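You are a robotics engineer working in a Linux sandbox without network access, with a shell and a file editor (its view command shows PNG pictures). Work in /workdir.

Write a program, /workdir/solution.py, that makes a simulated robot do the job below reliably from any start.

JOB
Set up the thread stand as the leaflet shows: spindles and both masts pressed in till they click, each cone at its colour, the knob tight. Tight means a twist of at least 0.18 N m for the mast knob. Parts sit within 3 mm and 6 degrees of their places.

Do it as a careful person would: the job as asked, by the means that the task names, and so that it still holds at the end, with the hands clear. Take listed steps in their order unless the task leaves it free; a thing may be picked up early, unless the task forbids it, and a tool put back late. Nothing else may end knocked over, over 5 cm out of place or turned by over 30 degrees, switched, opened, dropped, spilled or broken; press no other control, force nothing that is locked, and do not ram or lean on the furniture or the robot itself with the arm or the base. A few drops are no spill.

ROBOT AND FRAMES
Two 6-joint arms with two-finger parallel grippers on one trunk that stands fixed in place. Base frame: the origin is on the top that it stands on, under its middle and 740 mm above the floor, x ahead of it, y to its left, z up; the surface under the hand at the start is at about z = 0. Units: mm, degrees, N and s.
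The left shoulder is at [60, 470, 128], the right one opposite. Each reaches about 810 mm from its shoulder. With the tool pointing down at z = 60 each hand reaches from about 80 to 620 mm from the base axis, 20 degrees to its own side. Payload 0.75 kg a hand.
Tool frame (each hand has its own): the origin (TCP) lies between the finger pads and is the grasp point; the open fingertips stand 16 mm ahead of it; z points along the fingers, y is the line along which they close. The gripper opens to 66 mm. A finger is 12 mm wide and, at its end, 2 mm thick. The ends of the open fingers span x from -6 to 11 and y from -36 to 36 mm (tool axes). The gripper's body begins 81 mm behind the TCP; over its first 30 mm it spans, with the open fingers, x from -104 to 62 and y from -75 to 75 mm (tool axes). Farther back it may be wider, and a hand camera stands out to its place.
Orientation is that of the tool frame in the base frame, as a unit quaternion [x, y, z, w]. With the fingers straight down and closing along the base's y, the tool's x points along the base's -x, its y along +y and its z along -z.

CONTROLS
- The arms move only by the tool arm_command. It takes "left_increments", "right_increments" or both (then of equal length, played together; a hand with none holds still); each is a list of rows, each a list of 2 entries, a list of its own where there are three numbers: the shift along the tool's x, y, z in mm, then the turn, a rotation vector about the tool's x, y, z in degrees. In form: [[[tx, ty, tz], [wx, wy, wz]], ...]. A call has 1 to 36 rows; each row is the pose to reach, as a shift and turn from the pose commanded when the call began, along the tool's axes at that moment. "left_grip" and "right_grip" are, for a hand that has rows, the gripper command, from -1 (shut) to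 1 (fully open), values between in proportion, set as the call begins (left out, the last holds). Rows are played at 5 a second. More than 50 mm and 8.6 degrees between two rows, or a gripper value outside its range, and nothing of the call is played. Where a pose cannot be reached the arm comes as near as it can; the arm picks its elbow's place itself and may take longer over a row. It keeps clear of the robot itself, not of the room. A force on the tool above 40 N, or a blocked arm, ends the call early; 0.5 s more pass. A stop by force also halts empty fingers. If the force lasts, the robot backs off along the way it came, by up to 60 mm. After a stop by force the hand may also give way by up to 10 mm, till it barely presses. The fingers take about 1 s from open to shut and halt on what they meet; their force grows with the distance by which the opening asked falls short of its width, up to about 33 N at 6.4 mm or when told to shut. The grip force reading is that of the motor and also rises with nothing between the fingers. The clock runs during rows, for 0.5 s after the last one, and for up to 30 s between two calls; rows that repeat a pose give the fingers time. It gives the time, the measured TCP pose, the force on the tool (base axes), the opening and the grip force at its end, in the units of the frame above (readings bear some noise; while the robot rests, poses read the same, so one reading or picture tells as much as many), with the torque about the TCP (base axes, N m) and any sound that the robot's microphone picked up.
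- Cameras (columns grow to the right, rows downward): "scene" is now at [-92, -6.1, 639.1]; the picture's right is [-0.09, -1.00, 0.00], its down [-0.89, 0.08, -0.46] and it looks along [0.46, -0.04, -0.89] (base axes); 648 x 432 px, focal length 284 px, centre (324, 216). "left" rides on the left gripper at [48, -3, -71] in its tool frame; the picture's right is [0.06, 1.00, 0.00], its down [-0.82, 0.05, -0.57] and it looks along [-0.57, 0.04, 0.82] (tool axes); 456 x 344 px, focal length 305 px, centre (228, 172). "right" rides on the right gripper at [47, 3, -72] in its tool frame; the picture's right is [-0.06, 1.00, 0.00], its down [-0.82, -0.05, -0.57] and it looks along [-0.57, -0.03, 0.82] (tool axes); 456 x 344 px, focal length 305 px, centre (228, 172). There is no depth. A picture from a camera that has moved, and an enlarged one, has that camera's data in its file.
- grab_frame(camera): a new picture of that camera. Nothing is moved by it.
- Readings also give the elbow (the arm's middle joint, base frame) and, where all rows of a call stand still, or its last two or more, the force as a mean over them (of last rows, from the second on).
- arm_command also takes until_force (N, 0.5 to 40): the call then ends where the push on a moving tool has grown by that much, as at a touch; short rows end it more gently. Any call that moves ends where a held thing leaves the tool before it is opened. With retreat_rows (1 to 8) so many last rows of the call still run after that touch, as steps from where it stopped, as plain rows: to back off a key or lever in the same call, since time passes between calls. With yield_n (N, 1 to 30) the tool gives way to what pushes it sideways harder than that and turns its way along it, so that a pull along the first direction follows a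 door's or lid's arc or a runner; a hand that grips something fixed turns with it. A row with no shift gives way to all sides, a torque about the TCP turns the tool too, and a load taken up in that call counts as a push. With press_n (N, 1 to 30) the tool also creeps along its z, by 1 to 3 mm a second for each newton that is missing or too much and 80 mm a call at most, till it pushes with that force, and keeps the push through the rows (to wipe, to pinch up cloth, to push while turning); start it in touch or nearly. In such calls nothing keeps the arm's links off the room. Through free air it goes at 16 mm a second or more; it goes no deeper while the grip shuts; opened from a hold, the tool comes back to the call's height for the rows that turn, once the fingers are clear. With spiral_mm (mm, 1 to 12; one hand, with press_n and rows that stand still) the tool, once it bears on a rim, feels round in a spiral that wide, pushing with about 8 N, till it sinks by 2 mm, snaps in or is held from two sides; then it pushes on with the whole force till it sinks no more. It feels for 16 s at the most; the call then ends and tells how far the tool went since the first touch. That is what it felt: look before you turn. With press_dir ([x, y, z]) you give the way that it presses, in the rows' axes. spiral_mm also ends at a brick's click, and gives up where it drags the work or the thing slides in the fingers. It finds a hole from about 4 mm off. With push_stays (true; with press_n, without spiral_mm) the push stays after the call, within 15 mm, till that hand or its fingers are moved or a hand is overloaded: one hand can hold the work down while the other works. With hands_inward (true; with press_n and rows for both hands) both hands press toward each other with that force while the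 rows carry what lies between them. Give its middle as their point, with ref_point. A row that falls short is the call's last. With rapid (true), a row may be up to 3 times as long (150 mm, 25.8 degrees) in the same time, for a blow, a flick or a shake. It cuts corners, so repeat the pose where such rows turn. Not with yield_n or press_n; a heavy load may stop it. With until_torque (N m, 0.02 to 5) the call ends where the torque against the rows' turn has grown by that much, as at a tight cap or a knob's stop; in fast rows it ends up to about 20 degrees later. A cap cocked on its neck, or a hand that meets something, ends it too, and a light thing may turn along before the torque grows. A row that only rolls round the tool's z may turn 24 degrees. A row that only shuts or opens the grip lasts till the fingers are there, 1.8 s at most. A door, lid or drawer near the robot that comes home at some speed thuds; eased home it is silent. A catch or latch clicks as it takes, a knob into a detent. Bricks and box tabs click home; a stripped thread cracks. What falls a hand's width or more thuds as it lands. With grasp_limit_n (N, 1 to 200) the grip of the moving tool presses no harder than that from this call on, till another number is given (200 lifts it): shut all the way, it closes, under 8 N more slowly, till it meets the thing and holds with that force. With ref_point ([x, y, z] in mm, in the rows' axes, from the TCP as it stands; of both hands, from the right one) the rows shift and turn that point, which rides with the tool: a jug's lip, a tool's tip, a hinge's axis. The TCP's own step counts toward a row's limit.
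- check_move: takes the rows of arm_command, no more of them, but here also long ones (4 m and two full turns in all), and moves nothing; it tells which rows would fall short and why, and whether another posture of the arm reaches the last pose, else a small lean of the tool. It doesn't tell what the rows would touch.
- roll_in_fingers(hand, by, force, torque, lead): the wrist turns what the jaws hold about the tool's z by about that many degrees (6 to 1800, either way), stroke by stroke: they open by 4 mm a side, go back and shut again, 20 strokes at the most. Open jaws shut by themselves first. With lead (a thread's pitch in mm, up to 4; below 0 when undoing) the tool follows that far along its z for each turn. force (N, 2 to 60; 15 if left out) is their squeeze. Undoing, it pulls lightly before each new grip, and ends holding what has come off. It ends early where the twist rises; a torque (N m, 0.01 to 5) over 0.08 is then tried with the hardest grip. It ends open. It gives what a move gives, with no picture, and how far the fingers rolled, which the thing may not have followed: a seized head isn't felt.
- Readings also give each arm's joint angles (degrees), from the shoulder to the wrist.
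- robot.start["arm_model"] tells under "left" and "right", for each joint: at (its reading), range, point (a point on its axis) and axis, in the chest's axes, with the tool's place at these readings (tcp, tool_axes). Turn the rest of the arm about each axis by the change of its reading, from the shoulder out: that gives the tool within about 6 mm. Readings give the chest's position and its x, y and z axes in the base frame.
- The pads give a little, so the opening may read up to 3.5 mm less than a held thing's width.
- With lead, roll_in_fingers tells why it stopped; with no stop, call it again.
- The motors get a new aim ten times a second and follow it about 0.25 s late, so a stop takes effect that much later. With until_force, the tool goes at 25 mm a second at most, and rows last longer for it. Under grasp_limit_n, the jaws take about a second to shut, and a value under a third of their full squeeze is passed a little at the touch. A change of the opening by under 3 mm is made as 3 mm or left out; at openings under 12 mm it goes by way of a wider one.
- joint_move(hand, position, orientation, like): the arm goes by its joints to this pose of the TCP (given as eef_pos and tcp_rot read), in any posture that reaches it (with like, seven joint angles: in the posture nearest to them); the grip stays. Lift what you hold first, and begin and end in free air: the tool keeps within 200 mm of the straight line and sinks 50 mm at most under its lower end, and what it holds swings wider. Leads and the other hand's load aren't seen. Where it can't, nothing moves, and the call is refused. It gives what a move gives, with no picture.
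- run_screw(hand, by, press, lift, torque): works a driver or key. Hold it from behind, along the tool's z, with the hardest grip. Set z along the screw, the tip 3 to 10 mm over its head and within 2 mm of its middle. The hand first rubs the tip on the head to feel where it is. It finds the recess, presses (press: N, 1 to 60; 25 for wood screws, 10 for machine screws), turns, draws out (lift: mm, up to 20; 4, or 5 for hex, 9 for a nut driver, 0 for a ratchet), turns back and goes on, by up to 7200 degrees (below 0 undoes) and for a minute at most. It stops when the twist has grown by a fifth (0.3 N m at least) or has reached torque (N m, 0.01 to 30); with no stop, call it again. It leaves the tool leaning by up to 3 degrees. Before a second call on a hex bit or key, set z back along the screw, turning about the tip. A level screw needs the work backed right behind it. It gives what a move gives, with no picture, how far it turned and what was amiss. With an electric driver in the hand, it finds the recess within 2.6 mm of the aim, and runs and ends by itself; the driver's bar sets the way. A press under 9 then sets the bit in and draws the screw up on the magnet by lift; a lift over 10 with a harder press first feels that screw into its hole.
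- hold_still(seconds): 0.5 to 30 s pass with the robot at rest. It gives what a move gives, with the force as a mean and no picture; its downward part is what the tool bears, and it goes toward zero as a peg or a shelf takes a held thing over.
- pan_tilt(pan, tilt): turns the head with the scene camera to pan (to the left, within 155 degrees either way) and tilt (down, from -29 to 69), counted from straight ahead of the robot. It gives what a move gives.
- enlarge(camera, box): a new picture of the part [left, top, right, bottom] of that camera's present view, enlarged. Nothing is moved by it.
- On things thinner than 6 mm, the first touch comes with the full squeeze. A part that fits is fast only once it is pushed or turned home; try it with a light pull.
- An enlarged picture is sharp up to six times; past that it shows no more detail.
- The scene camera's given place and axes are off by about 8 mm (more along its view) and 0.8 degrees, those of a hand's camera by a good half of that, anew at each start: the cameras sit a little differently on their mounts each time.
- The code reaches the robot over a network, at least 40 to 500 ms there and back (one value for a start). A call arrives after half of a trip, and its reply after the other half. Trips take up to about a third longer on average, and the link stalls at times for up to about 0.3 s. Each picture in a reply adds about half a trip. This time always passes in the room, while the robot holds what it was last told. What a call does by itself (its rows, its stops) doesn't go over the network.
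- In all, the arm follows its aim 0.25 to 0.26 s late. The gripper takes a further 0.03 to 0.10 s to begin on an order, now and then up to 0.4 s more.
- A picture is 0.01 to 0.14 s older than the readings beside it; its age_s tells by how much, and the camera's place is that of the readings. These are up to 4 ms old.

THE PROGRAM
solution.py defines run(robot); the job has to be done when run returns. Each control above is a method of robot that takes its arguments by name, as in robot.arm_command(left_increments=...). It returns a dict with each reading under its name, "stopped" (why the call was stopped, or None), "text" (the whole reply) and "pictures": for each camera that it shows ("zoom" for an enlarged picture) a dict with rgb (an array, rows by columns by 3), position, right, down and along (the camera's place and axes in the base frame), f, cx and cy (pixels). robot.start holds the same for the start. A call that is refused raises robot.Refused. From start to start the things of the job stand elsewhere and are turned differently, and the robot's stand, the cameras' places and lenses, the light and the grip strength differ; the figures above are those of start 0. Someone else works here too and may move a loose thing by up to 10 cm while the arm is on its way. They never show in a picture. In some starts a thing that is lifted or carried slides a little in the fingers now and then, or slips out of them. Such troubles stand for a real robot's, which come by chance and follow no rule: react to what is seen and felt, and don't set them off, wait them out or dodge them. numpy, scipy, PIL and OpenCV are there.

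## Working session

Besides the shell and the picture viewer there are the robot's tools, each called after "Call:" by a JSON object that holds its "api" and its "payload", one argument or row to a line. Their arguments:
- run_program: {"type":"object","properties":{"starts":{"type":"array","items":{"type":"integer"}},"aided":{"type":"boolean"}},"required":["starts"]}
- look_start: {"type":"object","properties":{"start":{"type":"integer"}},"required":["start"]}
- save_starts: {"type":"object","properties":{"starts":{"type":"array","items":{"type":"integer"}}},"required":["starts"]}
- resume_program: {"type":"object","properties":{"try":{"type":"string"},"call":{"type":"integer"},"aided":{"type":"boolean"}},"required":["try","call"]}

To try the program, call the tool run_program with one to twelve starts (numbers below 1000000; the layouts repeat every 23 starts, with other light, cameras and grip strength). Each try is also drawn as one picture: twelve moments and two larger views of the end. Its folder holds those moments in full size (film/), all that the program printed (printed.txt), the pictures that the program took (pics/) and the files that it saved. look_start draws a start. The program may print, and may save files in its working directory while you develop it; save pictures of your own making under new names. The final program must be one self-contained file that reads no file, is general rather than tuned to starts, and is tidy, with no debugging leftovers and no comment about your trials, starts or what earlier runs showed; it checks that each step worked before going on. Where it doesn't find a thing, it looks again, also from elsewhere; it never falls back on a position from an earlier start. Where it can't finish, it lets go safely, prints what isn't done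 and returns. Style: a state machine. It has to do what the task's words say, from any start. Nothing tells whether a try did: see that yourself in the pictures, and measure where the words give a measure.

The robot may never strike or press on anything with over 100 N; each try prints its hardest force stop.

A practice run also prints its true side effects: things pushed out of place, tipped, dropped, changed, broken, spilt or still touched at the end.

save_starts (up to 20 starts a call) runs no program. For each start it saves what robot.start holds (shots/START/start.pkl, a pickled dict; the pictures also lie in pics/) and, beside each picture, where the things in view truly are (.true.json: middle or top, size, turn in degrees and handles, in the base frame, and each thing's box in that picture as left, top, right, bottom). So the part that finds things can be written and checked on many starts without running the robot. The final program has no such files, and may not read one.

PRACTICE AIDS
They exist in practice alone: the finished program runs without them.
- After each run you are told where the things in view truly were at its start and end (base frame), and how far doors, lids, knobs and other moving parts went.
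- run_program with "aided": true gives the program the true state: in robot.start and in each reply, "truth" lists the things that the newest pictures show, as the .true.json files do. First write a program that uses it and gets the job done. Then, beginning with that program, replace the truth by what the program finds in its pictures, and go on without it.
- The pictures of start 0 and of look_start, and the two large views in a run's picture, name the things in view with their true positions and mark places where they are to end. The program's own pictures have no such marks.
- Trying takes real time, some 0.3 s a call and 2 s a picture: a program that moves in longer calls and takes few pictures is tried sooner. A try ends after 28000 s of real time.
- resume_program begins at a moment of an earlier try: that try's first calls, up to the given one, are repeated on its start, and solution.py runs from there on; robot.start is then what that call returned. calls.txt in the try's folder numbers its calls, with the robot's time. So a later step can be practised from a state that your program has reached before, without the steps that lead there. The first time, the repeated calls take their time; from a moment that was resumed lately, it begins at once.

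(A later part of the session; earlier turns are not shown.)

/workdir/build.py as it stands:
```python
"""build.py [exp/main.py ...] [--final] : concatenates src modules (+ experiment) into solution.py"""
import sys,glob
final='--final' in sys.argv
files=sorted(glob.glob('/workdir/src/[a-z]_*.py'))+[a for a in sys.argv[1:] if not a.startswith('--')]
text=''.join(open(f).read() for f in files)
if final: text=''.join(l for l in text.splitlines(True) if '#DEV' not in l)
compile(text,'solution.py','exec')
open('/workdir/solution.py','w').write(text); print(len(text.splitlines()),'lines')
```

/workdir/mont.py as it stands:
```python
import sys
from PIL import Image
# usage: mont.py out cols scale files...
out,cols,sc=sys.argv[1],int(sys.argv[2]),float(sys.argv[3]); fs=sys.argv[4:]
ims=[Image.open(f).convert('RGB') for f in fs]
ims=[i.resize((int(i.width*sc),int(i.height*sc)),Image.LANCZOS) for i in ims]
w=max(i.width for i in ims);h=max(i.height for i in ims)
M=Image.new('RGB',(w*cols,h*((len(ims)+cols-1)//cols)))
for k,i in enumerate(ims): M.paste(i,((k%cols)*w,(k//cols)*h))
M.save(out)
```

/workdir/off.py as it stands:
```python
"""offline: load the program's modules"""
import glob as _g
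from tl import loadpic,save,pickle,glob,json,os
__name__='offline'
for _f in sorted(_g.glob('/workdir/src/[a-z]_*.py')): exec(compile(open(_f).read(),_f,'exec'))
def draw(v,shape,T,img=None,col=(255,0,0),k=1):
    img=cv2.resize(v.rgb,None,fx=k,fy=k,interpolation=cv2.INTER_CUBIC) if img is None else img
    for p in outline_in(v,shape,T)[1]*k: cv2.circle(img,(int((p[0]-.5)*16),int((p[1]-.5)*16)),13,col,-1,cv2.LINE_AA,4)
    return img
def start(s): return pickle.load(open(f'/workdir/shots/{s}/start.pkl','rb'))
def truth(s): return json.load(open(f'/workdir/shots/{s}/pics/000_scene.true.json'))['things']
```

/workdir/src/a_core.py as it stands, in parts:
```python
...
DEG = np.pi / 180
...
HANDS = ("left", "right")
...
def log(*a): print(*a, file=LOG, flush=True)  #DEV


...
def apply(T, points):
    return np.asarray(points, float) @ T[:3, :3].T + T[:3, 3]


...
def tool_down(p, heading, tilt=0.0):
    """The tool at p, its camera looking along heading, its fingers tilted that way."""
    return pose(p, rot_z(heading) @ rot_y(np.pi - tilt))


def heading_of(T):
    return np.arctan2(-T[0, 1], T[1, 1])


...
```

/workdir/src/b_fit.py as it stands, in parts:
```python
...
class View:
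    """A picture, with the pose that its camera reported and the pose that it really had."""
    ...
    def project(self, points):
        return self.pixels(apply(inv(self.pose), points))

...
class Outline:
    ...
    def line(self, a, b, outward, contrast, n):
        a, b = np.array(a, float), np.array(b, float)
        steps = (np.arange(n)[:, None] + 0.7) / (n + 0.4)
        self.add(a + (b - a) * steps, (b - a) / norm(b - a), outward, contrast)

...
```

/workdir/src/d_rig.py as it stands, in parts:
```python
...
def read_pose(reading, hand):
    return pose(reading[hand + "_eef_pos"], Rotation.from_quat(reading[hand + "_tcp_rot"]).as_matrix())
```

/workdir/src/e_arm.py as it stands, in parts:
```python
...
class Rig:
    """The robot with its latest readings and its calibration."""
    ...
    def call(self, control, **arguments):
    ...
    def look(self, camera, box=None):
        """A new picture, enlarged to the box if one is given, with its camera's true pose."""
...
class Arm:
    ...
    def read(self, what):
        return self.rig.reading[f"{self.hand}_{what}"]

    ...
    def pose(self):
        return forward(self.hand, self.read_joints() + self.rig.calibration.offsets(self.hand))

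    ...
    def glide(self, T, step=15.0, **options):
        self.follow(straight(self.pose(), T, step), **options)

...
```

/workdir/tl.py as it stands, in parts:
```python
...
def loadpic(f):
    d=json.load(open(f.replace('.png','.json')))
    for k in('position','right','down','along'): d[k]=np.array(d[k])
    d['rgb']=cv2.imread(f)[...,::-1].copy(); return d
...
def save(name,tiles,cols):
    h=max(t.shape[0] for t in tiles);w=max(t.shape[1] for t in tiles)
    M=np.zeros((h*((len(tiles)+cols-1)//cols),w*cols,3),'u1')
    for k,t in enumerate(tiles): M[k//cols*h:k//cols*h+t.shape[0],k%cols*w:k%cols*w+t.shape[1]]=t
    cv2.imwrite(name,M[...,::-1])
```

View /workdir/view/top.png

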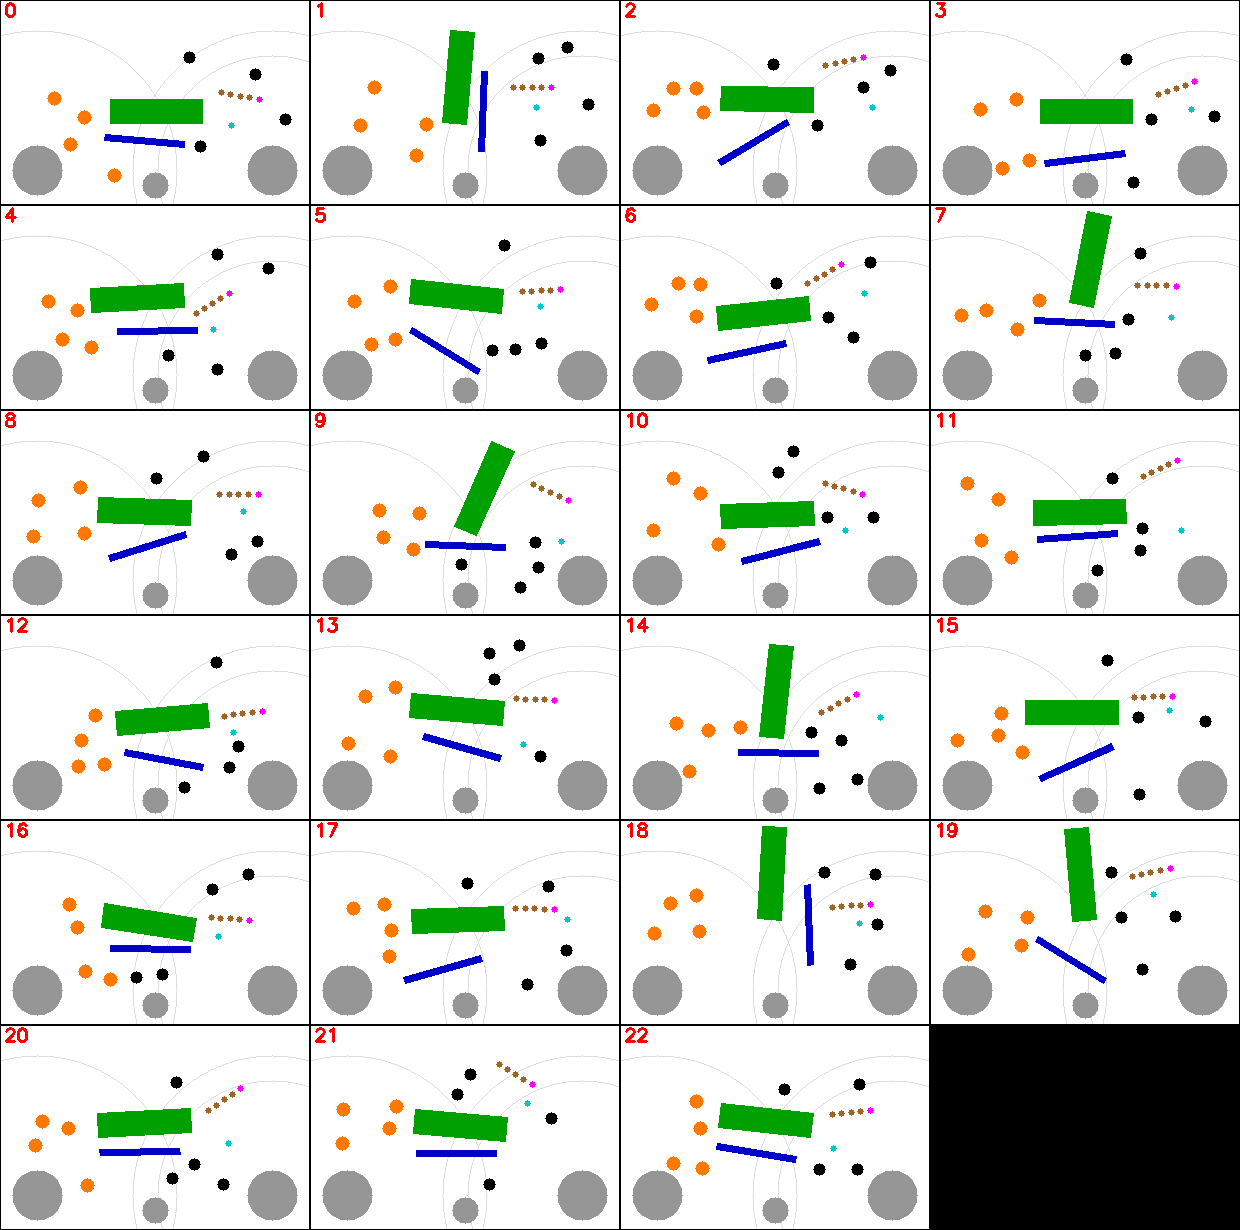

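```bash
cd /workdir && python3 - <<'EOF'
from off import *
for s in range(23):
    r=start(s); p=r['pictures']['scene']
    print(s,r['left_eef_pos'],r['right_eef_pos'],[round(heading_of(read_pose(r,h))/DEG) for h in HANDS],np.array(p['position']),round(p['f']),[v for k,v in r.items() if 'pan' in k])
EOF
python3 mont.py view/m.png 4 0.5 $(for s in 1 2 7 9 10 11 13 16 18 19 21 22; do echo shots/$s/pics/000_scene.png; done); cat tl.py
```

```text
0 [283.8, 60.5, 272.8] [345.1, -236.8, 262.9] [0, 0] [-92.   -6.1 639.1] 284 [[-5.1, 62.7]]
1 [346.7, 74.7, 240.8] [349.2, -230.3, 252.2] [0, 0] [-88.2  -3.2 642.5] 277 [[-2.5, 60.0]]
2 [347.8, 66.3, 214.2] [282.1, -215.0, 306.2] [0, 0] [-83.1   6.3 647.9] 322 [[4.7, 55.8]]
3 [290.3, -5.5, 213.3] [364.6, -375.6, 242.2] [0, 0] [-87.5  -2.5 643.1] 325 [[-2.0, 59.5]]
4 [334.1, 118.8, 215.8] [323.1, -144.8, 271.9] [0, 0] [-83.4  -3.8 647.5] 255 [[-2.8, 56.1]]
5 [348.6, 61.6, 213.4] [296.5, -193.3, 264.0] [0, 0] [-92.2  -0.6 638.7] 298 [[-0.5, 63.1]]
6 [340.2, 98.4, 214.7] [268.5, -109.3, 269.4] [0, 0] [-90.4  10.7 641.1] 319 [[8.7, 61.1]]
7 [346.2, 76.8, 241.1] [364.6, -204.4, 216.9] [0, 0] [-82.9   4.4 647.9] 247 [[3.3, 55.8]]
8 [344.8, 80.2, 213.2] [355.1, -221.4, 215.8] [0, 0] [-81.2   6.4 650.1] 308 [[4.7, 54.2]]
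9 [352.9, 33.1, 214.4] [360.1, -335.0, 282.0] [0, 0] [-94.7  -7.2 636.9] 273 [[-6.3, 64.6]]
10 [347.2, 73.0, 213.9] [360.5, -212.3, 215.4] [0, 0] [-79.    9.9 653.3] 324 [[7.0, 52.0]]
11 [350.3, 55.7, 213.8] [296.1, -195.3, 270.1] [0, 0] [-92.1   1.7 638.8] 273 [[1.5, 63.0]]
12 [353.2, 31.0, 212.5] [365.3, -277.4, 216.6] [0, 0] [-90.9   1.5 639.9] 290 [[1.3, 62.1]]
13 [343.9, 87.2, 214.3] [359.0, -214.6, 215.2] [0, 0] [-91.9   1.7 639. ] 242 [[1.4, 62.8]]
14 [352.4, 38.2, 214.1] [364.9, -273.2, 271.0] [0, 0] [-88.2  -1.  642.3] 244 [[-0.8, 60.1]]
15 [350.1, 54.8, 214.1] [369.7, -195.5, 215.3] [0, 0] [-90.6   6.3 636.5] 279 [[5.2, 62.7]]
16 [353.7, 31.7, 215.8] [402.8, -252.4, 216.0] [0, 0] [-89.2  -5.3 641.6] 328 [[-4.3, 60.7]]
17 [347.2, 70.5, 213.7] [359.2, -327.4, 299.0] [0, 0] [-83.1  -4.7 647.8] 307 [[-3.5, 55.9]]
18 [344.4, 84.2, 216.0] [316.8, -273.4, 265.4] [0, 0] [-83.8   4.7 647. ] 316 [[3.5, 56.5]]
19 [337.5, 108.3, 247.8] [314.0, -730.5, 202.4] [0, 0] [-82.8  17.1 650.2] 267 [[12.4, 54.2]]
20 [340.2, 101.5, 214.6] [314.4, -164.0, 261.7] [0, 0] [-88.9  -0.8 641.7] 246 [[-0.6, 60.6]]
21 [331.0, 126.6, 215.1] [328.2, -717.5, 248.0] [0, 0] [-91.1   8.6 640.1] 323 [[7.2, 61.9]]
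22 [347.5, 70.3, 214.0] [395.7, -470.6, 209.8] [0, 0] [-80.7   1.4 650.4] 318 [[1.0, 54.0]]
"""offline helpers"""
import json,pickle,glob,os,numpy as np,cv2
from scipy.spatial.transform import Rotation as Rot
np.set_printoptions(precision=2,suppress=True,linewidth=170)
def loadpic(f):
    d=json.load(open(f.replace('.png','.json')))
    for k in('position','right','down','along'): d[k]=np.array(d[k])
    d['rgb']=cv2.imread(f)[...,::-1].copy(); return d
def back(p,u,v,z):
    d=p['along']+p['right']*(u-p['cx'])/p['f']+p['down']*(v-p['cy'])/p['f']
    return p['position']+d*(z-p['position'][2])/d[2]
def save(name,tiles,cols):
    h=max(t.shape[0] for t in tiles);w=max(t.shape[1] for t in tiles)
    M=np.zeros((h*((len(tiles)+cols-1)//cols),w*cols,3),'u1')
    for k,t in enumerate(tiles): M[k//cols*h:k//cols*h+t.shape[0],k%cols*w:k%cols*w+t.shape[1]]=t
    cv2.imwrite(name,M[...,::-1])
```

View /workdir/view/m.png

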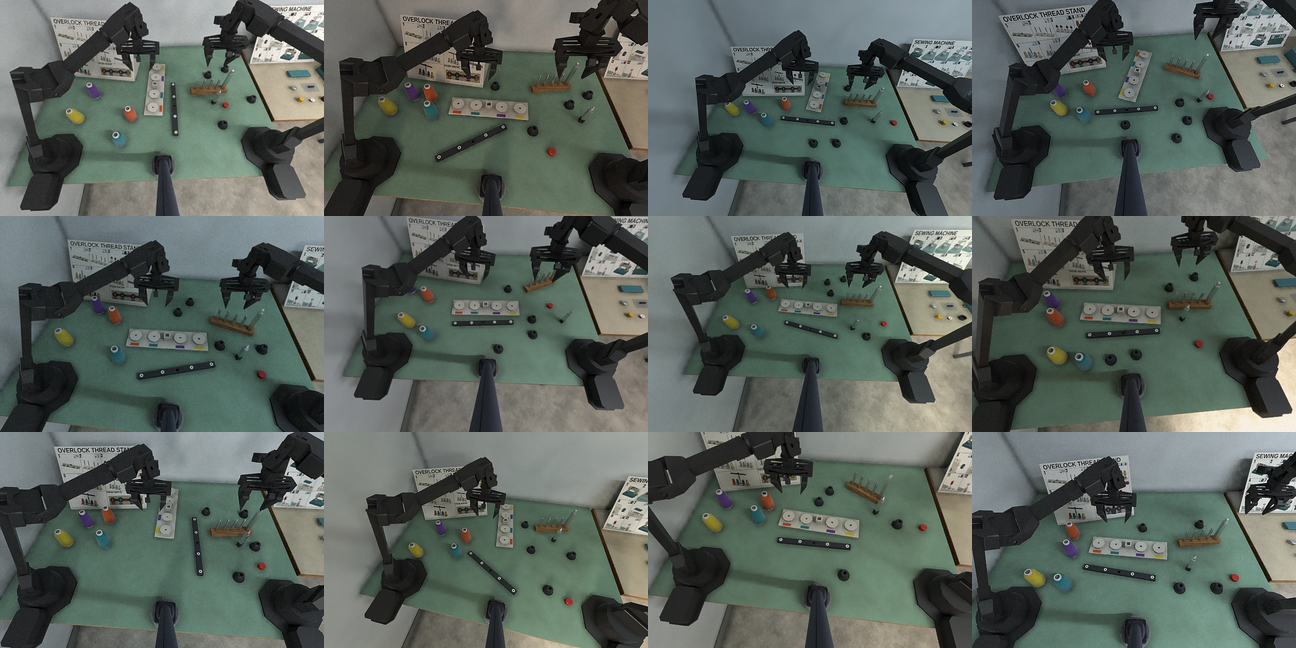

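```bash
cd /workdir && cat > exp/s1.py <<'EOF'
def TD(x,y,z,h,t=0): return tool_down((x,y,z),h*DEG,t*DEG)
def run(robot):
    rig=Rig(robot); L,R=rig.arms['left'],rig.arms['right']
    rig.call('pan_tilt',pan=0,tilt=58)
    rig.look('left');rig.look('right')
    L.glide(TD(330,440,300,-10),35); R.glide(TD(300,-450,260,10),35)
    rig.look('left');rig.look('right')
    rig.look('scene')
    for r in (72,216):
        for c in (0,216,432): rig.look('scene',[c,r,c+216,r+144])
    L.glide(TD(300,200,230,-90),35); v=rig.look('scene'); u=v.project(np.array([300,200,290.])); rig.look('scene',[u[0]-90,u[1]-60,u[0]+90,u[1]+60])
    log(L.pose().tolist())
EOF
python3 build.py exp/s1.py
```

```text
645 lines
```

Call:
{"api": "run_program", "payload": {
  "starts": [2,4,7,9,11,13,16,17,18,21]
}}

```text
start 2: the program ran to its end; ended at 19 s after 17 calls; force stops 0; side effects: none; picture: runs/022_start2/film.png
truly, at the start (base frame, mm): thread stand base middle [343.0, 31.0, 20.0], turned -91.0 degrees; cone holder middle [392.0, -355.0, 16.0], turned -105.0 degrees; overlock cone middle [385.0, 315.0, 48.0], turned -83.0 degrees; cone holder middle [458.0, -460.0, 16.0], turned 153.0 degrees; overlock cone middle [291.0, 288.0, 48.0], turned -74.0 degrees; cone holder middle [484.0, 6.0, 16.0], turned -91.0 degrees; overlock cone middle [387.0, 406.0, 48.0], turned 93.0 degrees; cone holder middle [240.0, -169.0, 16.0], turned 98.0 degrees; overlock cone middle [297.0, 488.0, 48.0], turned 175.0 degrees; thread guide bar middle [170.0, 85.0, 7.0], turned -59.0 degrees; spindle middle [480.0, -203.0, 59.0], turned -78.0 degrees; spindle middle [488.0, -240.0, 59.0], turned -78.0 degrees; spindle middle [495.0, -277.0, 59.0], turned -78.0 degrees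; spindle middle [503.0, -314.0, 59.0], turned -78.0 degrees; lower mast middle [511.0, -353.0, 83.0], turned -78.0 degrees; mast extension middle [309.0, -390.0, 58.0], turned -106.0 degrees
truly, at the end (base frame, mm): thread stand base middle [343.0, 31.0, 20.0], turned -91.0 degrees; cone holder middle [392.0, -355.0, 16.0], turned -105.0 degrees; overlock cone middle [385.0, 315.0, 48.0], turned -83.0 degrees; cone holder middle [458.0, -460.0, 16.0], turned 153.0 degrees; overlock cone middle [291.0, 288.0, 48.0], turned -74.0 degrees; cone holder middle [484.0, 6.0, 16.0], turned -91.0 degrees; overlock cone middle [387.0, 406.0, 48.0], turned 93.0 degrees; cone holder middle [240.0, -169.0, 16.0], turned 98.0 degrees; overlock cone middle [297.0, 488.0, 48.0], turned 175.0 degrees; thread guide bar middle [170.0, 85.0, 7.0], turned -59.0 degrees; spindle middle [480.0, -203.0, 59.0], turned -78.0 degrees; spindle middle [488.0, -240.0, 59.0], turned -78.0 degrees; spindle middle [495.0, -277.0, 59.0], turned -78.0 degrees; spindle middle [503.0, -314.0, 59.0], turned -78.0 degrees; lower mast middle [511.0, -353.0, 83.0], turned -78.0 degrees; mast extension middle [309.0, -390.0, 58.0], turned -106.0 degrees

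start 4: the program ran to its end; ended at 15 s after 17 calls; force stops 0; side effects: none; picture: runs/022_start4/film.png
truly, at the start (base frame, mm): thread stand base middle [367.0, 70.0, 20.0], turned 93.0 degrees; cone holder middle [82.0, -250.0, 16.0], turned -122.0 degrees; overlock cone middle [318.0, 311.0, 48.0], turned -11.0 degrees; cone holder middle [138.0, -54.0, 16.0], turned -88.0 degrees; overlock cone middle [171.0, 254.0, 48.0], turned 131.0 degrees; cone holder middle [488.0, -454.0, 16.0], turned 68.0 degrees; overlock cone middle [356.0, 428.0, 48.0], turned 18.0 degrees; cone holder middle [541.0, -251.0, 16.0], turned 62.0 degrees; overlock cone middle [203.0, 371.0, 48.0], turned 53.0 degrees; thread guide bar middle [237.0, -10.0, 7.0], turned -89.0 degrees; spindle middle [306.0, -164.0, 59.0], turned -59.0 degrees; spindle middle [326.0, -197.0, 59.0], turned -59.0 degrees; spindle middle [346.0, -229.0, 59.0], turned -59.0 degrees; spindle middle [365.0, -262.0, 59.0], turned -59.0 degrees; lower mast middle [386.0, -296.0, 83.0], turned -59.0 degrees; mast extension middle [243.0, -232.0, 58.0], turned -53.0 degrees
truly, at the end (base frame, mm): thread stand base middle [367.0, 70.0, 20.0], turned 93.0 degrees; cone holder middle [82.0, -250.0, 16.0], turned -122.0 degrees; overlock cone middle [318.0, 311.0, 48.0], turned -11.0 degrees; cone holder middle [138.0, -54.0, 16.0], turned -88.0 degrees; overlock cone middle [171.0, 254.0, 48.0], turned 131.0 degrees; cone holder middle [488.0, -454.0, 16.0], turned 68.0 degrees; overlock cone middle [356.0, 428.0, 48.0], turned 18.0 degrees; cone holder middle [541.0, -251.0, 16.0], turned 62.0 degrees; overlock cone middle [203.0, 371.0, 48.0], turned 53.0 degrees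; thread guide bar middle [237.0, -10.0, 7.0], turned -89.0 degrees; spindle middle [306.0, -164.0, 59.0], turned -59.0 degrees; spindle middle [326.0, -197.0, 59.0], turned -59.0 degrees; spindle middle [346.0, -229.0, 59.0], turned -59.0 degrees; spindle middle [365.0, -262.0, 59.0], turned -59.0 degrees; lower mast middle [386.0, -296.0, 83.0], turned -59.0 degrees; mast extension middle [243.0, -232.0, 58.0], turned -53.0 degrees

start 7: the program ran to its end; ended at 18 s after 17 calls; force stops 0; side effects: none; picture: runs/022_start7/film.png
truly, at the start (base frame, mm): thread stand base middle [522.0, -22.0, 20.0], turned -11.0 degrees; cone holder middle [547.0, -221.0, 16.0], turned 141.0 degrees; overlock cone middle [357.0, 182.0, 48.0], turned -120.0 degrees; cone holder middle [146.0, -122.0, 16.0], turned 164.0 degrees; overlock cone middle [242.0, 272.0, 48.0], turned 4.0 degrees; cone holder middle [137.0, 0.0, 16.0], turned -39.0 degrees; overlock cone middle [319.0, 394.0, 48.0], turned -53.0 degrees; cone holder middle [283.0, -173.0, 16.0], turned 109.0 degrees; overlock cone middle [300.0, 494.0, 48.0], turned 2.0 degrees; thread guide bar middle [269.0, 42.0, 7.0], turned -93.0 degrees; spindle middle [419.0, -210.0, 59.0], turned -91.0 degrees; spindle middle [418.0, -248.0, 59.0], turned -91.0 degrees; spindle middle [418.0, -286.0, 59.0], turned -91.0 degrees; spindle middle [417.0, -324.0, 59.0], turned -91.0 degrees; lower mast middle [416.0, -364.0, 83.0], turned -91.0 degrees; mast extension middle [292.0, -346.0, 58.0], turned -112.0 degrees
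truly, at the end (base frame, mm): thread stand base middle [522.0, -22.0, 20.0], turned -11.0 degrees; cone holder middle [547.0, -221.0, 16.0], turned 141.0 degrees; overlock cone middle [357.0, 182.0, 48.0], turned -120.0 degrees; cone holder middle [146.0, -122.0, 16.0], turned 164.0 degrees; overlock cone middle [242.0, 272.0, 48.0], turned 4.0 degrees; cone holder middle [137.0, 0.0, 16.0], turned -39.0 degrees; overlock cone middle [319.0, 394.0, 48.0], turned -53.0 degrees; cone holder middle [283.0, -173.0, 16.0], turned 109.0 degrees; overlock cone middle [300.0, 494.0, 48.0], turned 2.0 degrees; thread guide bar middle [269.0, 42.0, 7.0], turned -93.0 degrees; spindle middle [419.0, -210.0, 59.0], turned -91.0 degrees; spindle middle [418.0, -248.0, 59.0], turned -91.0 degrees; spindle middle [418.0, -286.0, 59.0], turned -91.0 degrees; spindle middle [417.0, -324.0, 59.0], turned -91.0 degrees; lower mast middle [416.0, -364.0, 83.0], turned -91.0 degrees; mast extension middle [292.0, -346.0, 58.0], turned -112.0 degrees

start 9: the program ran to its end; ended at 14 s after 17 calls; force stops 0; side effects: none; picture: runs/022_start9/film.png
truly, at the start (base frame, mm): thread stand base middle [425.0, -77.0, 20.0], turned 156.0 degrees; cone holder middle [30.0, -221.0, 16.0], turned -129.0 degrees; overlock cone middle [327.0, 184.0, 48.0], turned -107.0 degrees; cone holder middle [211.0, -281.0, 16.0], turned 49.0 degrees; overlock cone middle [182.0, 206.0, 48.0], turned -95.0 degrees; cone holder middle [121.0, 13.0, 16.0], turned -20.0 degrees; overlock cone middle [337.0, 341.0, 48.0], turned -122.0 degrees; cone holder middle [110.0, -294.0, 16.0], turned 22.0 degrees; overlock cone middle [230.0, 326.0, 48.0], turned 57.0 degrees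; thread guide bar middle [196.0, -1.0, 7.0], turned -92.0 degrees; spindle middle [444.0, -273.0, 59.0], turned -116.0 degrees; spindle middle [428.0, -307.0, 59.0], turned -116.0 degrees; spindle middle [411.0, -342.0, 59.0], turned -116.0 degrees; spindle middle [395.0, -376.0, 59.0], turned -116.0 degrees; lower mast middle [377.0, -412.0, 83.0], turned -116.0 degrees; mast extension middle [214.0, -386.0, 58.0], turned -70.0 degrees
truly, at the end (base frame, mm): thread stand base middle [425.0, -77.0, 20.0], turned 156.0 degrees; cone holder middle [30.0, -221.0, 16.0], turned -129.0 degrees; overlock cone middle [327.0, 184.0, 48.0], turned -107.0 degrees; cone holder middle [211.0, -281.0, 16.0], turned 49.0 degrees; overlock cone middle [182.0, 206.0, 48.0], turned -95.0 degrees; cone holder middle [121.0, 13.0, 16.0], turned -20.0 degrees; overlock cone middle [337.0, 341.0, 48.0], turned -122.0 degrees; cone holder middle [110.0, -294.0, 16.0], turned 22.0 degrees; overlock cone middle [230.0, 326.0, 48.0], turned 57.0 degrees; thread guide bar middle [196.0, -1.0, 7.0], turned -92.0 degrees; spindle middle [444.0, -273.0, 59.0], turned -116.0 degrees; spindle middle [428.0, -307.0, 59.0], turned -116.0 degrees; spindle middle [411.0, -342.0, 59.0], turned -116.0 degrees; spindle middle [395.0, -376.0, 59.0], turned -116.0 degrees; lower mast middle [377.0, -412.0, 83.0], turned -116.0 degrees; mast extension middle [214.0, -386.0, 58.0], turned -70.0 degrees

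start 11: the program ran to its end; ended at 21 s after 17 calls; force stops 0; side effects: none; picture: runs/022_start11/film.png
truly, at the start (base frame, mm): thread stand base middle [331.0, 21.0, 20.0], turned -89.0 degrees; cone holder middle [468.0, -108.0, 16.0], turned 80.0 degrees; overlock cone middle [381.0, 348.0, 48.0], turned -115.0 degrees; cone holder middle [178.0, -223.0, 16.0], turned 110.0 degrees; overlock cone middle [151.0, 295.0, 48.0], turned -175.0 degrees; cone holder middle [265.0, -229.0, 16.0], turned 80.0 degrees; overlock cone middle [445.0, 472.0, 48.0], turned -92.0 degrees; cone holder middle [97.0, -50.0, 16.0], turned -4.0 degrees; overlock cone middle [218.0, 414.0, 48.0], turned 110.0 degrees; thread guide bar middle [234.0, 30.0, 7.0], turned -86.0 degrees; spindle middle [473.0, -232.0, 59.0], turned -64.0 degrees; spindle middle [489.0, -266.0, 59.0], turned -64.0 degrees; spindle middle [506.0, -300.0, 59.0], turned -64.0 degrees; spindle middle [522.0, -335.0, 59.0], turned -64.0 degrees; lower mast middle [539.0, -371.0, 83.0], turned -64.0 degrees; mast extension middle [260.0, -386.0, 58.0], turned -52.0 degrees
truly, at the end (base frame, mm): thread stand base middle [331.0, 21.0, 20.0], turned -89.0 degrees; cone holder middle [468.0, -108.0, 16.0], turned 80.0 degrees; overlock cone middle [381.0, 348.0, 48.0], turned -115.0 degrees; cone holder middle [178.0, -223.0, 16.0], turned 110.0 degrees; overlock cone middle [151.0, 295.0, 48.0], turned -175.0 degrees; cone holder middle [265.0, -229.0, 16.0], turned 80.0 degrees; overlock cone middle [445.0, 472.0, 48.0], turned -92.0 degrees; cone holder middle [97.0, -50.0, 16.0], turned -4.0 degrees; overlock cone middle [218.0, 414.0, 48.0], turned 110.0 degrees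; thread guide bar middle [234.0, 30.0, 7.0], turned -86.0 degrees; spindle middle [473.0, -232.0, 59.0], turned -64.0 degrees; spindle middle [489.0, -266.0, 59.0], turned -64.0 degrees; spindle middle [506.0, -300.0, 59.0], turned -64.0 degrees; spindle middle [522.0, -335.0, 59.0], turned -64.0 degrees; lower mast middle [539.0, -371.0, 83.0], turned -64.0 degrees; mast extension middle [260.0, -386.0, 58.0], turned -52.0 degrees

start 13: the program ran to its end; ended at 14 s after 17 calls; force stops 0; side effects: none; picture: runs/022_start13/film.png
truly, at the start (base frame, mm): thread stand base middle [361.0, 32.0, 20.0], turned -95.0 degrees; cone holder middle [174.0, -303.0, 16.0], turned 44.0 degrees; overlock cone middle [450.0, 278.0, 48.0], turned -105.0 degrees; cone holder middle [619.0, -217.0, 16.0], turned -16.0 degrees; overlock cone middle [175.0, 300.0, 48.0], turned 107.0 degrees; cone holder middle [586.0, -99.0, 16.0], turned 124.0 degrees; overlock cone middle [416.0, 399.0, 48.0], turned 158.0 degrees; cone holder middle [483.0, -118.0, 16.0], turned 62.0 degrees; overlock cone middle [226.0, 466.0, 48.0], turned 131.0 degrees; thread guide bar middle [209.0, 13.0, 7.0], turned 74.0 degrees; spindle middle [406.0, -204.0, 59.0], turned -92.0 degrees; spindle middle [404.0, -242.0, 59.0], turned -92.0 degrees; spindle middle [403.0, -280.0, 59.0], turned -92.0 degrees; spindle middle [402.0, -318.0, 59.0], turned -92.0 degrees; lower mast middle [400.0, -358.0, 83.0], turned -92.0 degrees; mast extension middle [222.0, -232.0, 58.0], turned -86.0 degrees
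truly, at the end (base frame, mm): thread stand base middle [361.0, 32.0, 20.0], turned -95.0 degrees; cone holder middle [174.0, -303.0, 16.0], turned 44.0 degrees; overlock cone middle [450.0, 278.0, 48.0], turned -105.0 degrees; cone holder middle [619.0, -217.0, 16.0], turned -16.0 degrees; overlock cone middle [175.0, 300.0, 48.0], turned 107.0 degrees; cone holder middle [586.0, -99.0, 16.0], turned 124.0 degrees; overlock cone middle [416.0, 399.0, 48.0], turned 158.0 degrees; cone holder middle [483.0, -118.0, 16.0], turned 62.0 degrees; overlock cone middle [226.0, 466.0, 48.0], turned 131.0 degrees; thread guide bar middle [209.0, 13.0, 7.0], turned 74.0 degrees; spindle middle [406.0, -204.0, 59.0], turned -92.0 degrees; spindle middle [404.0, -242.0, 59.0], turned -92.0 degrees; spindle middle [403.0, -280.0, 59.0], turned -92.0 degrees; spindle middle [402.0, -318.0, 59.0], turned -92.0 degrees; lower mast middle [400.0, -358.0, 83.0], turned -92.0 degrees; mast extension middle [222.0, -232.0, 58.0], turned -86.0 degrees

start 16: the program ran to its end; ended at 14 s after 17 calls; force stops 0; side effects: none; picture: runs/022_start16/film.png
truly, at the start (base frame, mm): thread stand base middle [329.0, 25.0, 20.0], turned -99.0 degrees; cone holder middle [123.0, -28.0, 16.0], turned 155.0 degrees; overlock cone middle [309.0, 311.0, 48.0], turned 180.0 degrees; cone holder middle [524.0, -375.0, 16.0], turned 86.0 degrees; overlock cone middle [102.0, 177.0, 48.0], turned 177.0 degrees; cone holder middle [111.0, 76.0, 16.0], turned 150.0 degrees; overlock cone middle [402.0, 341.0, 48.0], turned 86.0 degrees; cone holder middle [462.0, -228.0, 16.0], turned -84.0 degrees; overlock cone middle [134.0, 278.0, 48.0], turned -164.0 degrees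; thread guide bar middle [223.0, 19.0, 7.0], turned -91.0 degrees; spindle middle [350.0, -225.0, 59.0], turned -94.0 degrees; spindle middle [348.0, -263.0, 59.0], turned -94.0 degrees; spindle middle [345.0, -301.0, 59.0], turned -94.0 degrees; spindle middle [343.0, -338.0, 59.0], turned -94.0 degrees; lower mast middle [340.0, -378.0, 83.0], turned -94.0 degrees; mast extension middle [274.0, -252.0, 58.0], turned -58.0 degrees
truly, at the end (base frame, mm): thread stand base middle [329.0, 25.0, 20.0], turned -99.0 degrees; cone holder middle [123.0, -28.0, 16.0], turned 155.0 degrees; overlock cone middle [309.0, 311.0, 48.0], turned 180.0 degrees; cone holder middle [524.0, -375.0, 16.0], turned 86.0 degrees; overlock cone middle [102.0, 177.0, 48.0], turned 177.0 degrees; cone holder middle [111.0, 76.0, 16.0], turned 150.0 degrees; overlock cone middle [402.0, 341.0, 48.0], turned 86.0 degrees; cone holder middle [462.0, -228.0, 16.0], turned -84.0 degrees; overlock cone middle [134.0, 278.0, 48.0], turned -164.0 degrees; thread guide bar middle [223.0, 19.0, 7.0], turned -91.0 degrees; spindle middle [350.0, -225.0, 59.0], turned -94.0 degrees; spindle middle [348.0, -263.0, 59.0], turned -94.0 degrees; spindle middle [345.0, -301.0, 59.0], turned -94.0 degrees; spindle middle [343.0, -338.0, 59.0], turned -94.0 degrees; lower mast middle [340.0, -378.0, 83.0], turned -94.0 degrees; mast extension middle [274.0, -252.0, 58.0], turned -58.0 degrees

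start 17: the program ran to its end; ended at 18 s after 17 calls; force stops 0; side effects: none; picture: runs/022_start17/film.png
truly, at the start (base frame, mm): thread stand base middle [340.0, 28.0, 20.0], turned -88.0 degrees; cone holder middle [84.0, -248.0, 16.0], turned 55.0 degrees; overlock cone middle [404.0, 321.0, 48.0], turned -75.0 degrees; cone holder middle [475.0, -333.0, 16.0], turned -117.0 degrees; overlock cone middle [194.0, 303.0, 48.0], turned 71.0 degrees; cone holder middle [486.0, -10.0, 16.0], turned -83.0 degrees; overlock cone middle [299.0, 293.0, 48.0], turned -79.0 degrees; cone holder middle [219.0, -406.0, 16.0], turned -21.0 degrees; overlock cone middle [386.0, 447.0, 48.0], turned -71.0 degrees; thread guide bar middle [141.0, 89.0, 7.0], turned -74.0 degrees; spindle middle [387.0, -202.0, 59.0], turned -92.0 degrees; spindle middle [386.0, -240.0, 59.0], turned -92.0 degrees; spindle middle [385.0, -278.0, 59.0], turned -92.0 degrees; spindle middle [384.0, -316.0, 59.0], turned -92.0 degrees; lower mast middle [383.0, -356.0, 83.0], turned -92.0 degrees; mast extension middle [343.0, -409.0, 58.0], turned -99.0 degrees
truly, at the end (base frame, mm): thread stand base middle [340.0, 28.0, 20.0], turned -88.0 degrees; cone holder middle [84.0, -248.0, 16.0], turned 55.0 degrees; overlock cone middle [404.0, 321.0, 48.0], turned -75.0 degrees; cone holder middle [475.0, -333.0, 16.0], turned -117.0 degrees; overlock cone middle [194.0, 303.0, 48.0], turned 71.0 degrees; cone holder middle [486.0, -10.0, 16.0], turned -83.0 degrees; overlock cone middle [299.0, 293.0, 48.0], turned -79.0 degrees; cone holder middle [219.0, -406.0, 16.0], turned -21.0 degrees; overlock cone middle [386.0, 447.0, 48.0], turned -71.0 degrees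; thread guide bar middle [141.0, 89.0, 7.0], turned -74.0 degrees; spindle middle [387.0, -202.0, 59.0], turned -92.0 degrees; spindle middle [386.0, -240.0, 59.0], turned -92.0 degrees; spindle middle [385.0, -278.0, 59.0], turned -92.0 degrees; spindle middle [384.0, -316.0, 59.0], turned -92.0 degrees; lower mast middle [383.0, -356.0, 83.0], turned -92.0 degrees; mast extension middle [343.0, -409.0, 58.0], turned -99.0 degrees

start 18: the program ran to its end; ended at 13 s after 17 calls; force stops 0; side effects: none; picture: runs/022_start18/film.png
truly, at the start (base frame, mm): thread stand base middle [527.0, 12.0, 20.0], turned 177.0 degrees; cone holder middle [529.0, -198.0, 16.0], turned -85.0 degrees; overlock cone middle [440.0, 313.0, 48.0], turned -169.0 degrees; cone holder middle [164.0, -302.0, 16.0], turned 126.0 degrees; overlock cone middle [293.0, 301.0, 48.0], turned -55.0 degrees; cone holder middle [524.0, -402.0, 16.0], turned 131.0 degrees; overlock cone middle [406.0, 417.0, 48.0], turned 50.0 degrees; cone holder middle [321.0, -410.0, 16.0], turned -106.0 degrees; overlock cone middle [287.0, 481.0, 48.0], turned 96.0 degrees; thread guide bar middle [320.0, -136.0, 7.0], turned -178.0 degrees; spindle middle [390.0, -229.0, 59.0], turned -85.0 degrees; spindle middle [393.0, -266.0, 59.0], turned -85.0 degrees; spindle middle [397.0, -304.0, 59.0], turned -85.0 degrees; spindle middle [400.0, -342.0, 59.0], turned -85.0 degrees; lower mast middle [404.0, -382.0, 83.0], turned -85.0 degrees; mast extension middle [326.0, -337.0, 58.0], turned -63.0 degrees
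truly, at the end (base frame, mm): thread stand base middle [527.0, 12.0, 20.0], turned 177.0 degrees; cone holder middle [529.0, -198.0, 16.0], turned -85.0 degrees; overlock cone middle [440.0, 313.0, 48.0], turned -169.0 degrees; cone holder middle [164.0, -302.0, 16.0], turned 126.0 degrees; overlock cone middle [293.0, 301.0, 48.0], turned -55.0 degrees; cone holder middle [524.0, -402.0, 16.0], turned 131.0 degrees; overlock cone middle [406.0, 417.0, 48.0], turned 50.0 degrees; cone holder middle [321.0, -410.0, 16.0], turned -106.0 degrees; overlock cone middle [287.0, 481.0, 48.0], turned 96.0 degrees; thread guide bar middle [320.0, -136.0, 7.0], turned -178.0 degrees; spindle middle [390.0, -229.0, 59.0], turned -85.0 degrees; spindle middle [393.0, -266.0, 59.0], turned -85.0 degrees; spindle middle [397.0, -304.0, 59.0], turned -85.0 degrees; spindle middle [400.0, -342.0, 59.0], turned -85.0 degrees; lower mast middle [404.0, -382.0, 83.0], turned -85.0 degrees; mast extension middle [326.0, -337.0, 58.0], turned -63.0 degrees

start 21: the program ran to its end; ended at 19 s after 17 calls; force stops 0; side effects: none; picture: runs/022_start21/film.png
truly, at the start (base frame, mm): thread stand base middle [337.0, 19.0, 20.0], turned -95.0 degrees; cone holder middle [541.0, -21.0, 16.0], turned 67.0 degrees; overlock cone middle [413.0, 276.0, 48.0], turned 179.0 degrees; cone holder middle [101.0, -99.0, 16.0], turned -73.0 degrees; overlock cone middle [327.0, 301.0, 48.0], turned 72.0 degrees; cone holder middle [463.0, 29.0, 16.0], turned 75.0 degrees; overlock cone middle [403.0, 487.0, 48.0], turned 56.0 degrees; cone holder middle [366.0, -344.0, 16.0], turned -54.0 degrees; overlock cone middle [266.0, 491.0, 48.0], turned 101.0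 degrees; thread guide bar middle [227.0, 33.0, 7.0], turned -90.0 degrees; spindle middle [584.0, -137.0, 59.0], turned -122.0 degrees; spindle middle [563.0, -169.0, 59.0], turned -122.0 degrees; spindle middle [543.0, -201.0, 59.0], turned -122.0 degrees; spindle middle [523.0, -234.0, 59.0], turned -122.0 degrees; lower mast middle [502.0, -268.0, 83.0], turned -122.0 degrees; mast extension middle [426.0, -248.0, 58.0], turned -62.0 degrees
truly, at the end (base frame, mm): thread stand base middle [337.0, 19.0, 20.0], turned -95.0 degrees; cone holder middle [541.0, -21.0, 16.0], turned 67.0 degrees; overlock cone middle [413.0, 276.0, 48.0], turned 179.0 degrees; cone holder middle [101.0, -99.0, 16.0], turned -73.0 degrees; overlock cone middle [327.0, 301.0, 48.0], turned 72.0 degrees; cone holder middle [463.0, 29.0, 16.0], turned 75.0 degrees; overlock cone middle [403.0, 487.0, 48.0], turned 56.0 degrees; cone holder middle [366.0, -344.0, 16.0], turned -54.0 degrees; overlock cone middle [266.0, 491.0, 48.0], turned 101.0 degrees; thread guide bar middle [227.0, 33.0, 7.0], turned -90.0 degrees; spindle middle [584.0, -137.0, 59.0], turned -122.0 degrees; spindle middle [563.0, -169.0, 59.0], turned -122.0 degrees; spindle middle [543.0, -201.0, 59.0], turned -122.0 degrees; spindle middle [523.0, -234.0, 59.0], turned -122.0 degrees; lower mast middle [502.0, -268.0, 83.0], turned -122.0 degrees; mast extension middle [426.0, -248.0, 58.0], turned -62.0 degrees
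```

```bash
cd /workdir; ls runs/022_start17/pics | tr '\n' ' '; python3 mont.py view/m.png 3 0.7 runs/022_start17/pics/0{09,10,11,12,13,14}_zoom.png runs/022_start17/pics/017_zoom.png runs/022_start17/pics/008_scene.png runs/022_start17/pics/002_left.png
```

```text
000_left.json 000_left.png 000_right.json 000_right.png 000_scene.json 000_scene.png 002_left.json 002_left.png 003_right.json 003_right.png 007_left.json 007_left.png 008_right.json 008_right.png 009_scene.json 009_scene.png 010_zoom.json 010_zoom.png 011_zoom.json 011_zoom.png 012_zoom.json 012_zoom.png 013_zoom.json 013_zoom.png 014_zoom.json 014_zoom.png 015_zoom.json 015_zoom.png 018_scene.json 018_scene.png 019_zoom.json 019_zoom.png Traceback (most recent call last):
  File "/workdir/mont.py", line 5, in <module>
    ims=[Image.open(f).convert('RGB') for f in fs]
         ~~~~~~~~~~^^^
    fp = builtins.open(filename, "rb")
FileNotFoundError: [Errno 2] No such file or directory: 'runs/022_start17/pics/009_zoom.png'
```

View /workdir/view/m.png

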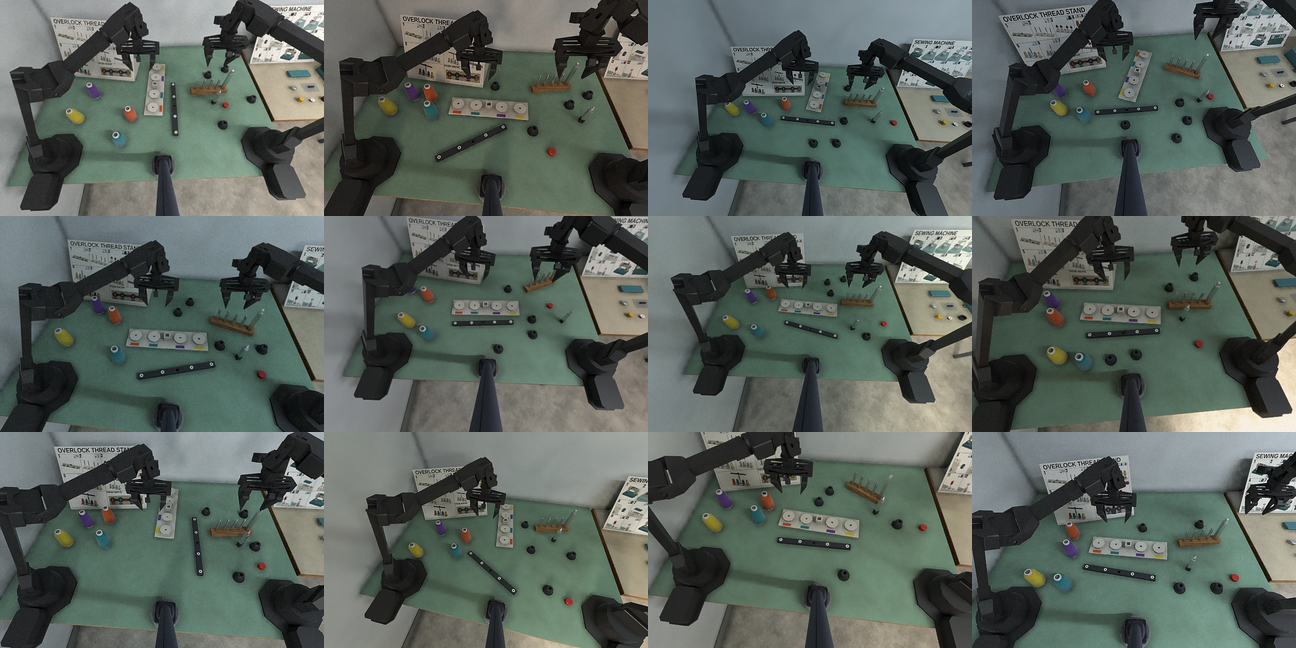

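```bash
cd /workdir && python3 mont.py view/m.png 3 0.7 runs/022_start17/pics/0{10,11,12,13,14,15,19}_zoom.png runs/022_start17/pics/009_scene.png runs/022_start17/pics/002_left.png
```

```text
(no output)
```

View /workdir/view/m.png

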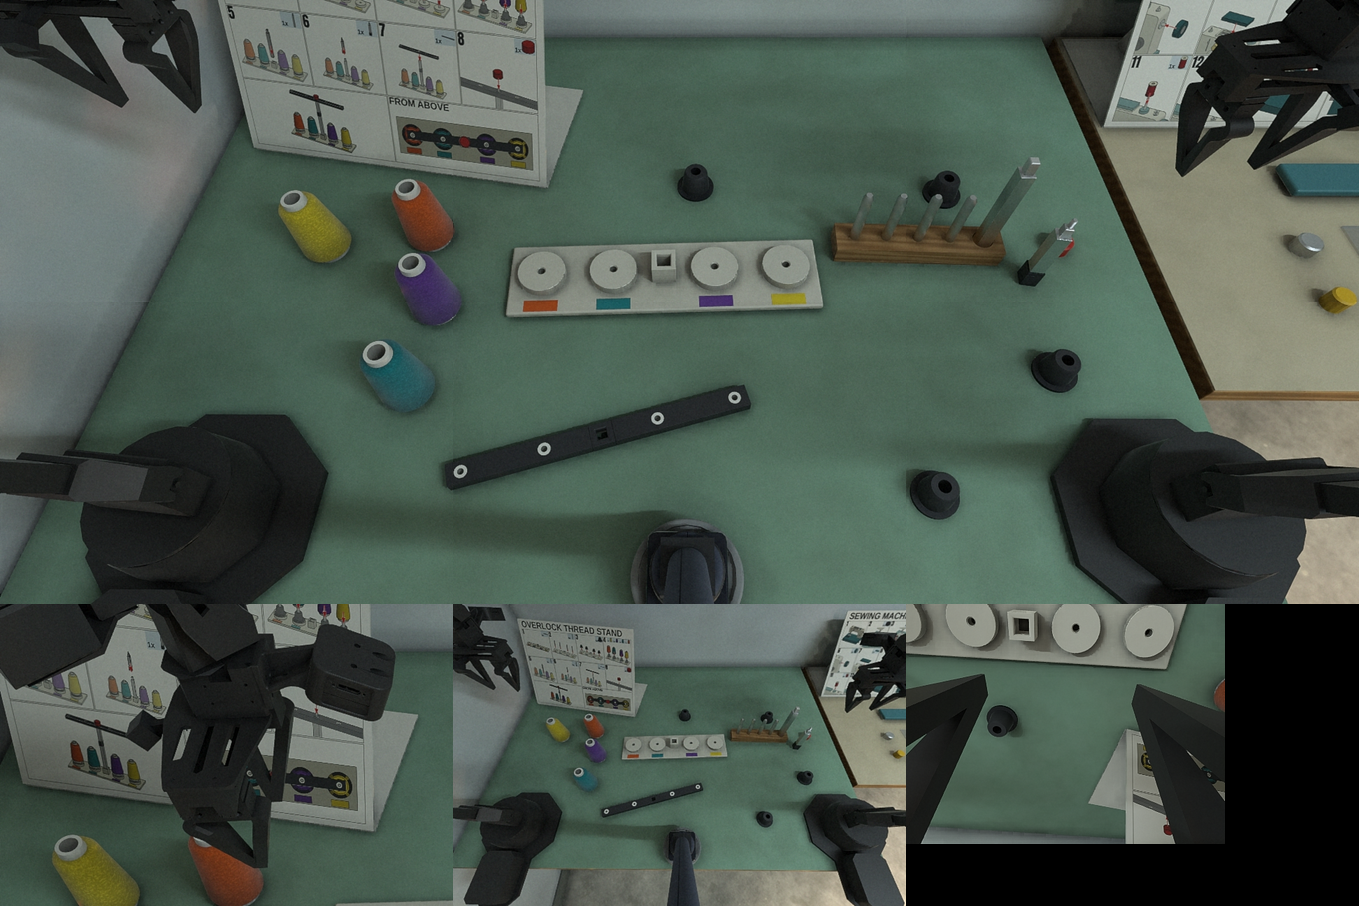

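```bash
cd /workdir && cat > t_grip.py <<'EOF'
from off import *
def box(img,v,T,lo,hi,col,k):
    c=np.array(list(itertools.product(*zip(lo,hi))),float);u=v.project(apply(T,c))*k
    for i in range(8):
        for j in (1,2,4):
            if not i&j: cv2.line(img,tuple(u[i].astype(int)),tuple(u[i|j].astype(int)),col,1,cv2.LINE_AA)
t=[]
for s,f,T in((17,'019',None),(4,'019',None),(17,'012',tool_down((300,-450,260),10*DEG)),(4,'012',tool_down((300,-450,260),10*DEG))):
    v=View(loadpic(f'runs/022_start{s}/pics/{f}_zoom.png'),'scene')
    if T is None: T=np.array(eval(open(f'runs/022_start{s}/log.txt').read().strip().split('\n')[-1]))
    else: v=View(loadpic(f'runs/022_start{s}/pics/009_scene.png'),'scene')
    k=1 if f=='019' else 3
    img=cv2.resize((255*(v.rgb/255)**.5).astype('u1'),None,fx=k,fy=k,interpolation=cv2.INTER_CUBIC)
    box(img,v,T,(-30,-75,-111),(30,75,-81),(255,0,0),k);box(img,v,T,(-104,-25,-130),(62,25,-81),(0,0,255),k);box(img,v,T,(-6,-36,0),(11,36,16),(0,255,0),k)
    t.append(img if k==1 else img[:432,-648:])
save('view/m.png',t,2)
EOF
python3 t_grip.py
```

```text
(no output)
```

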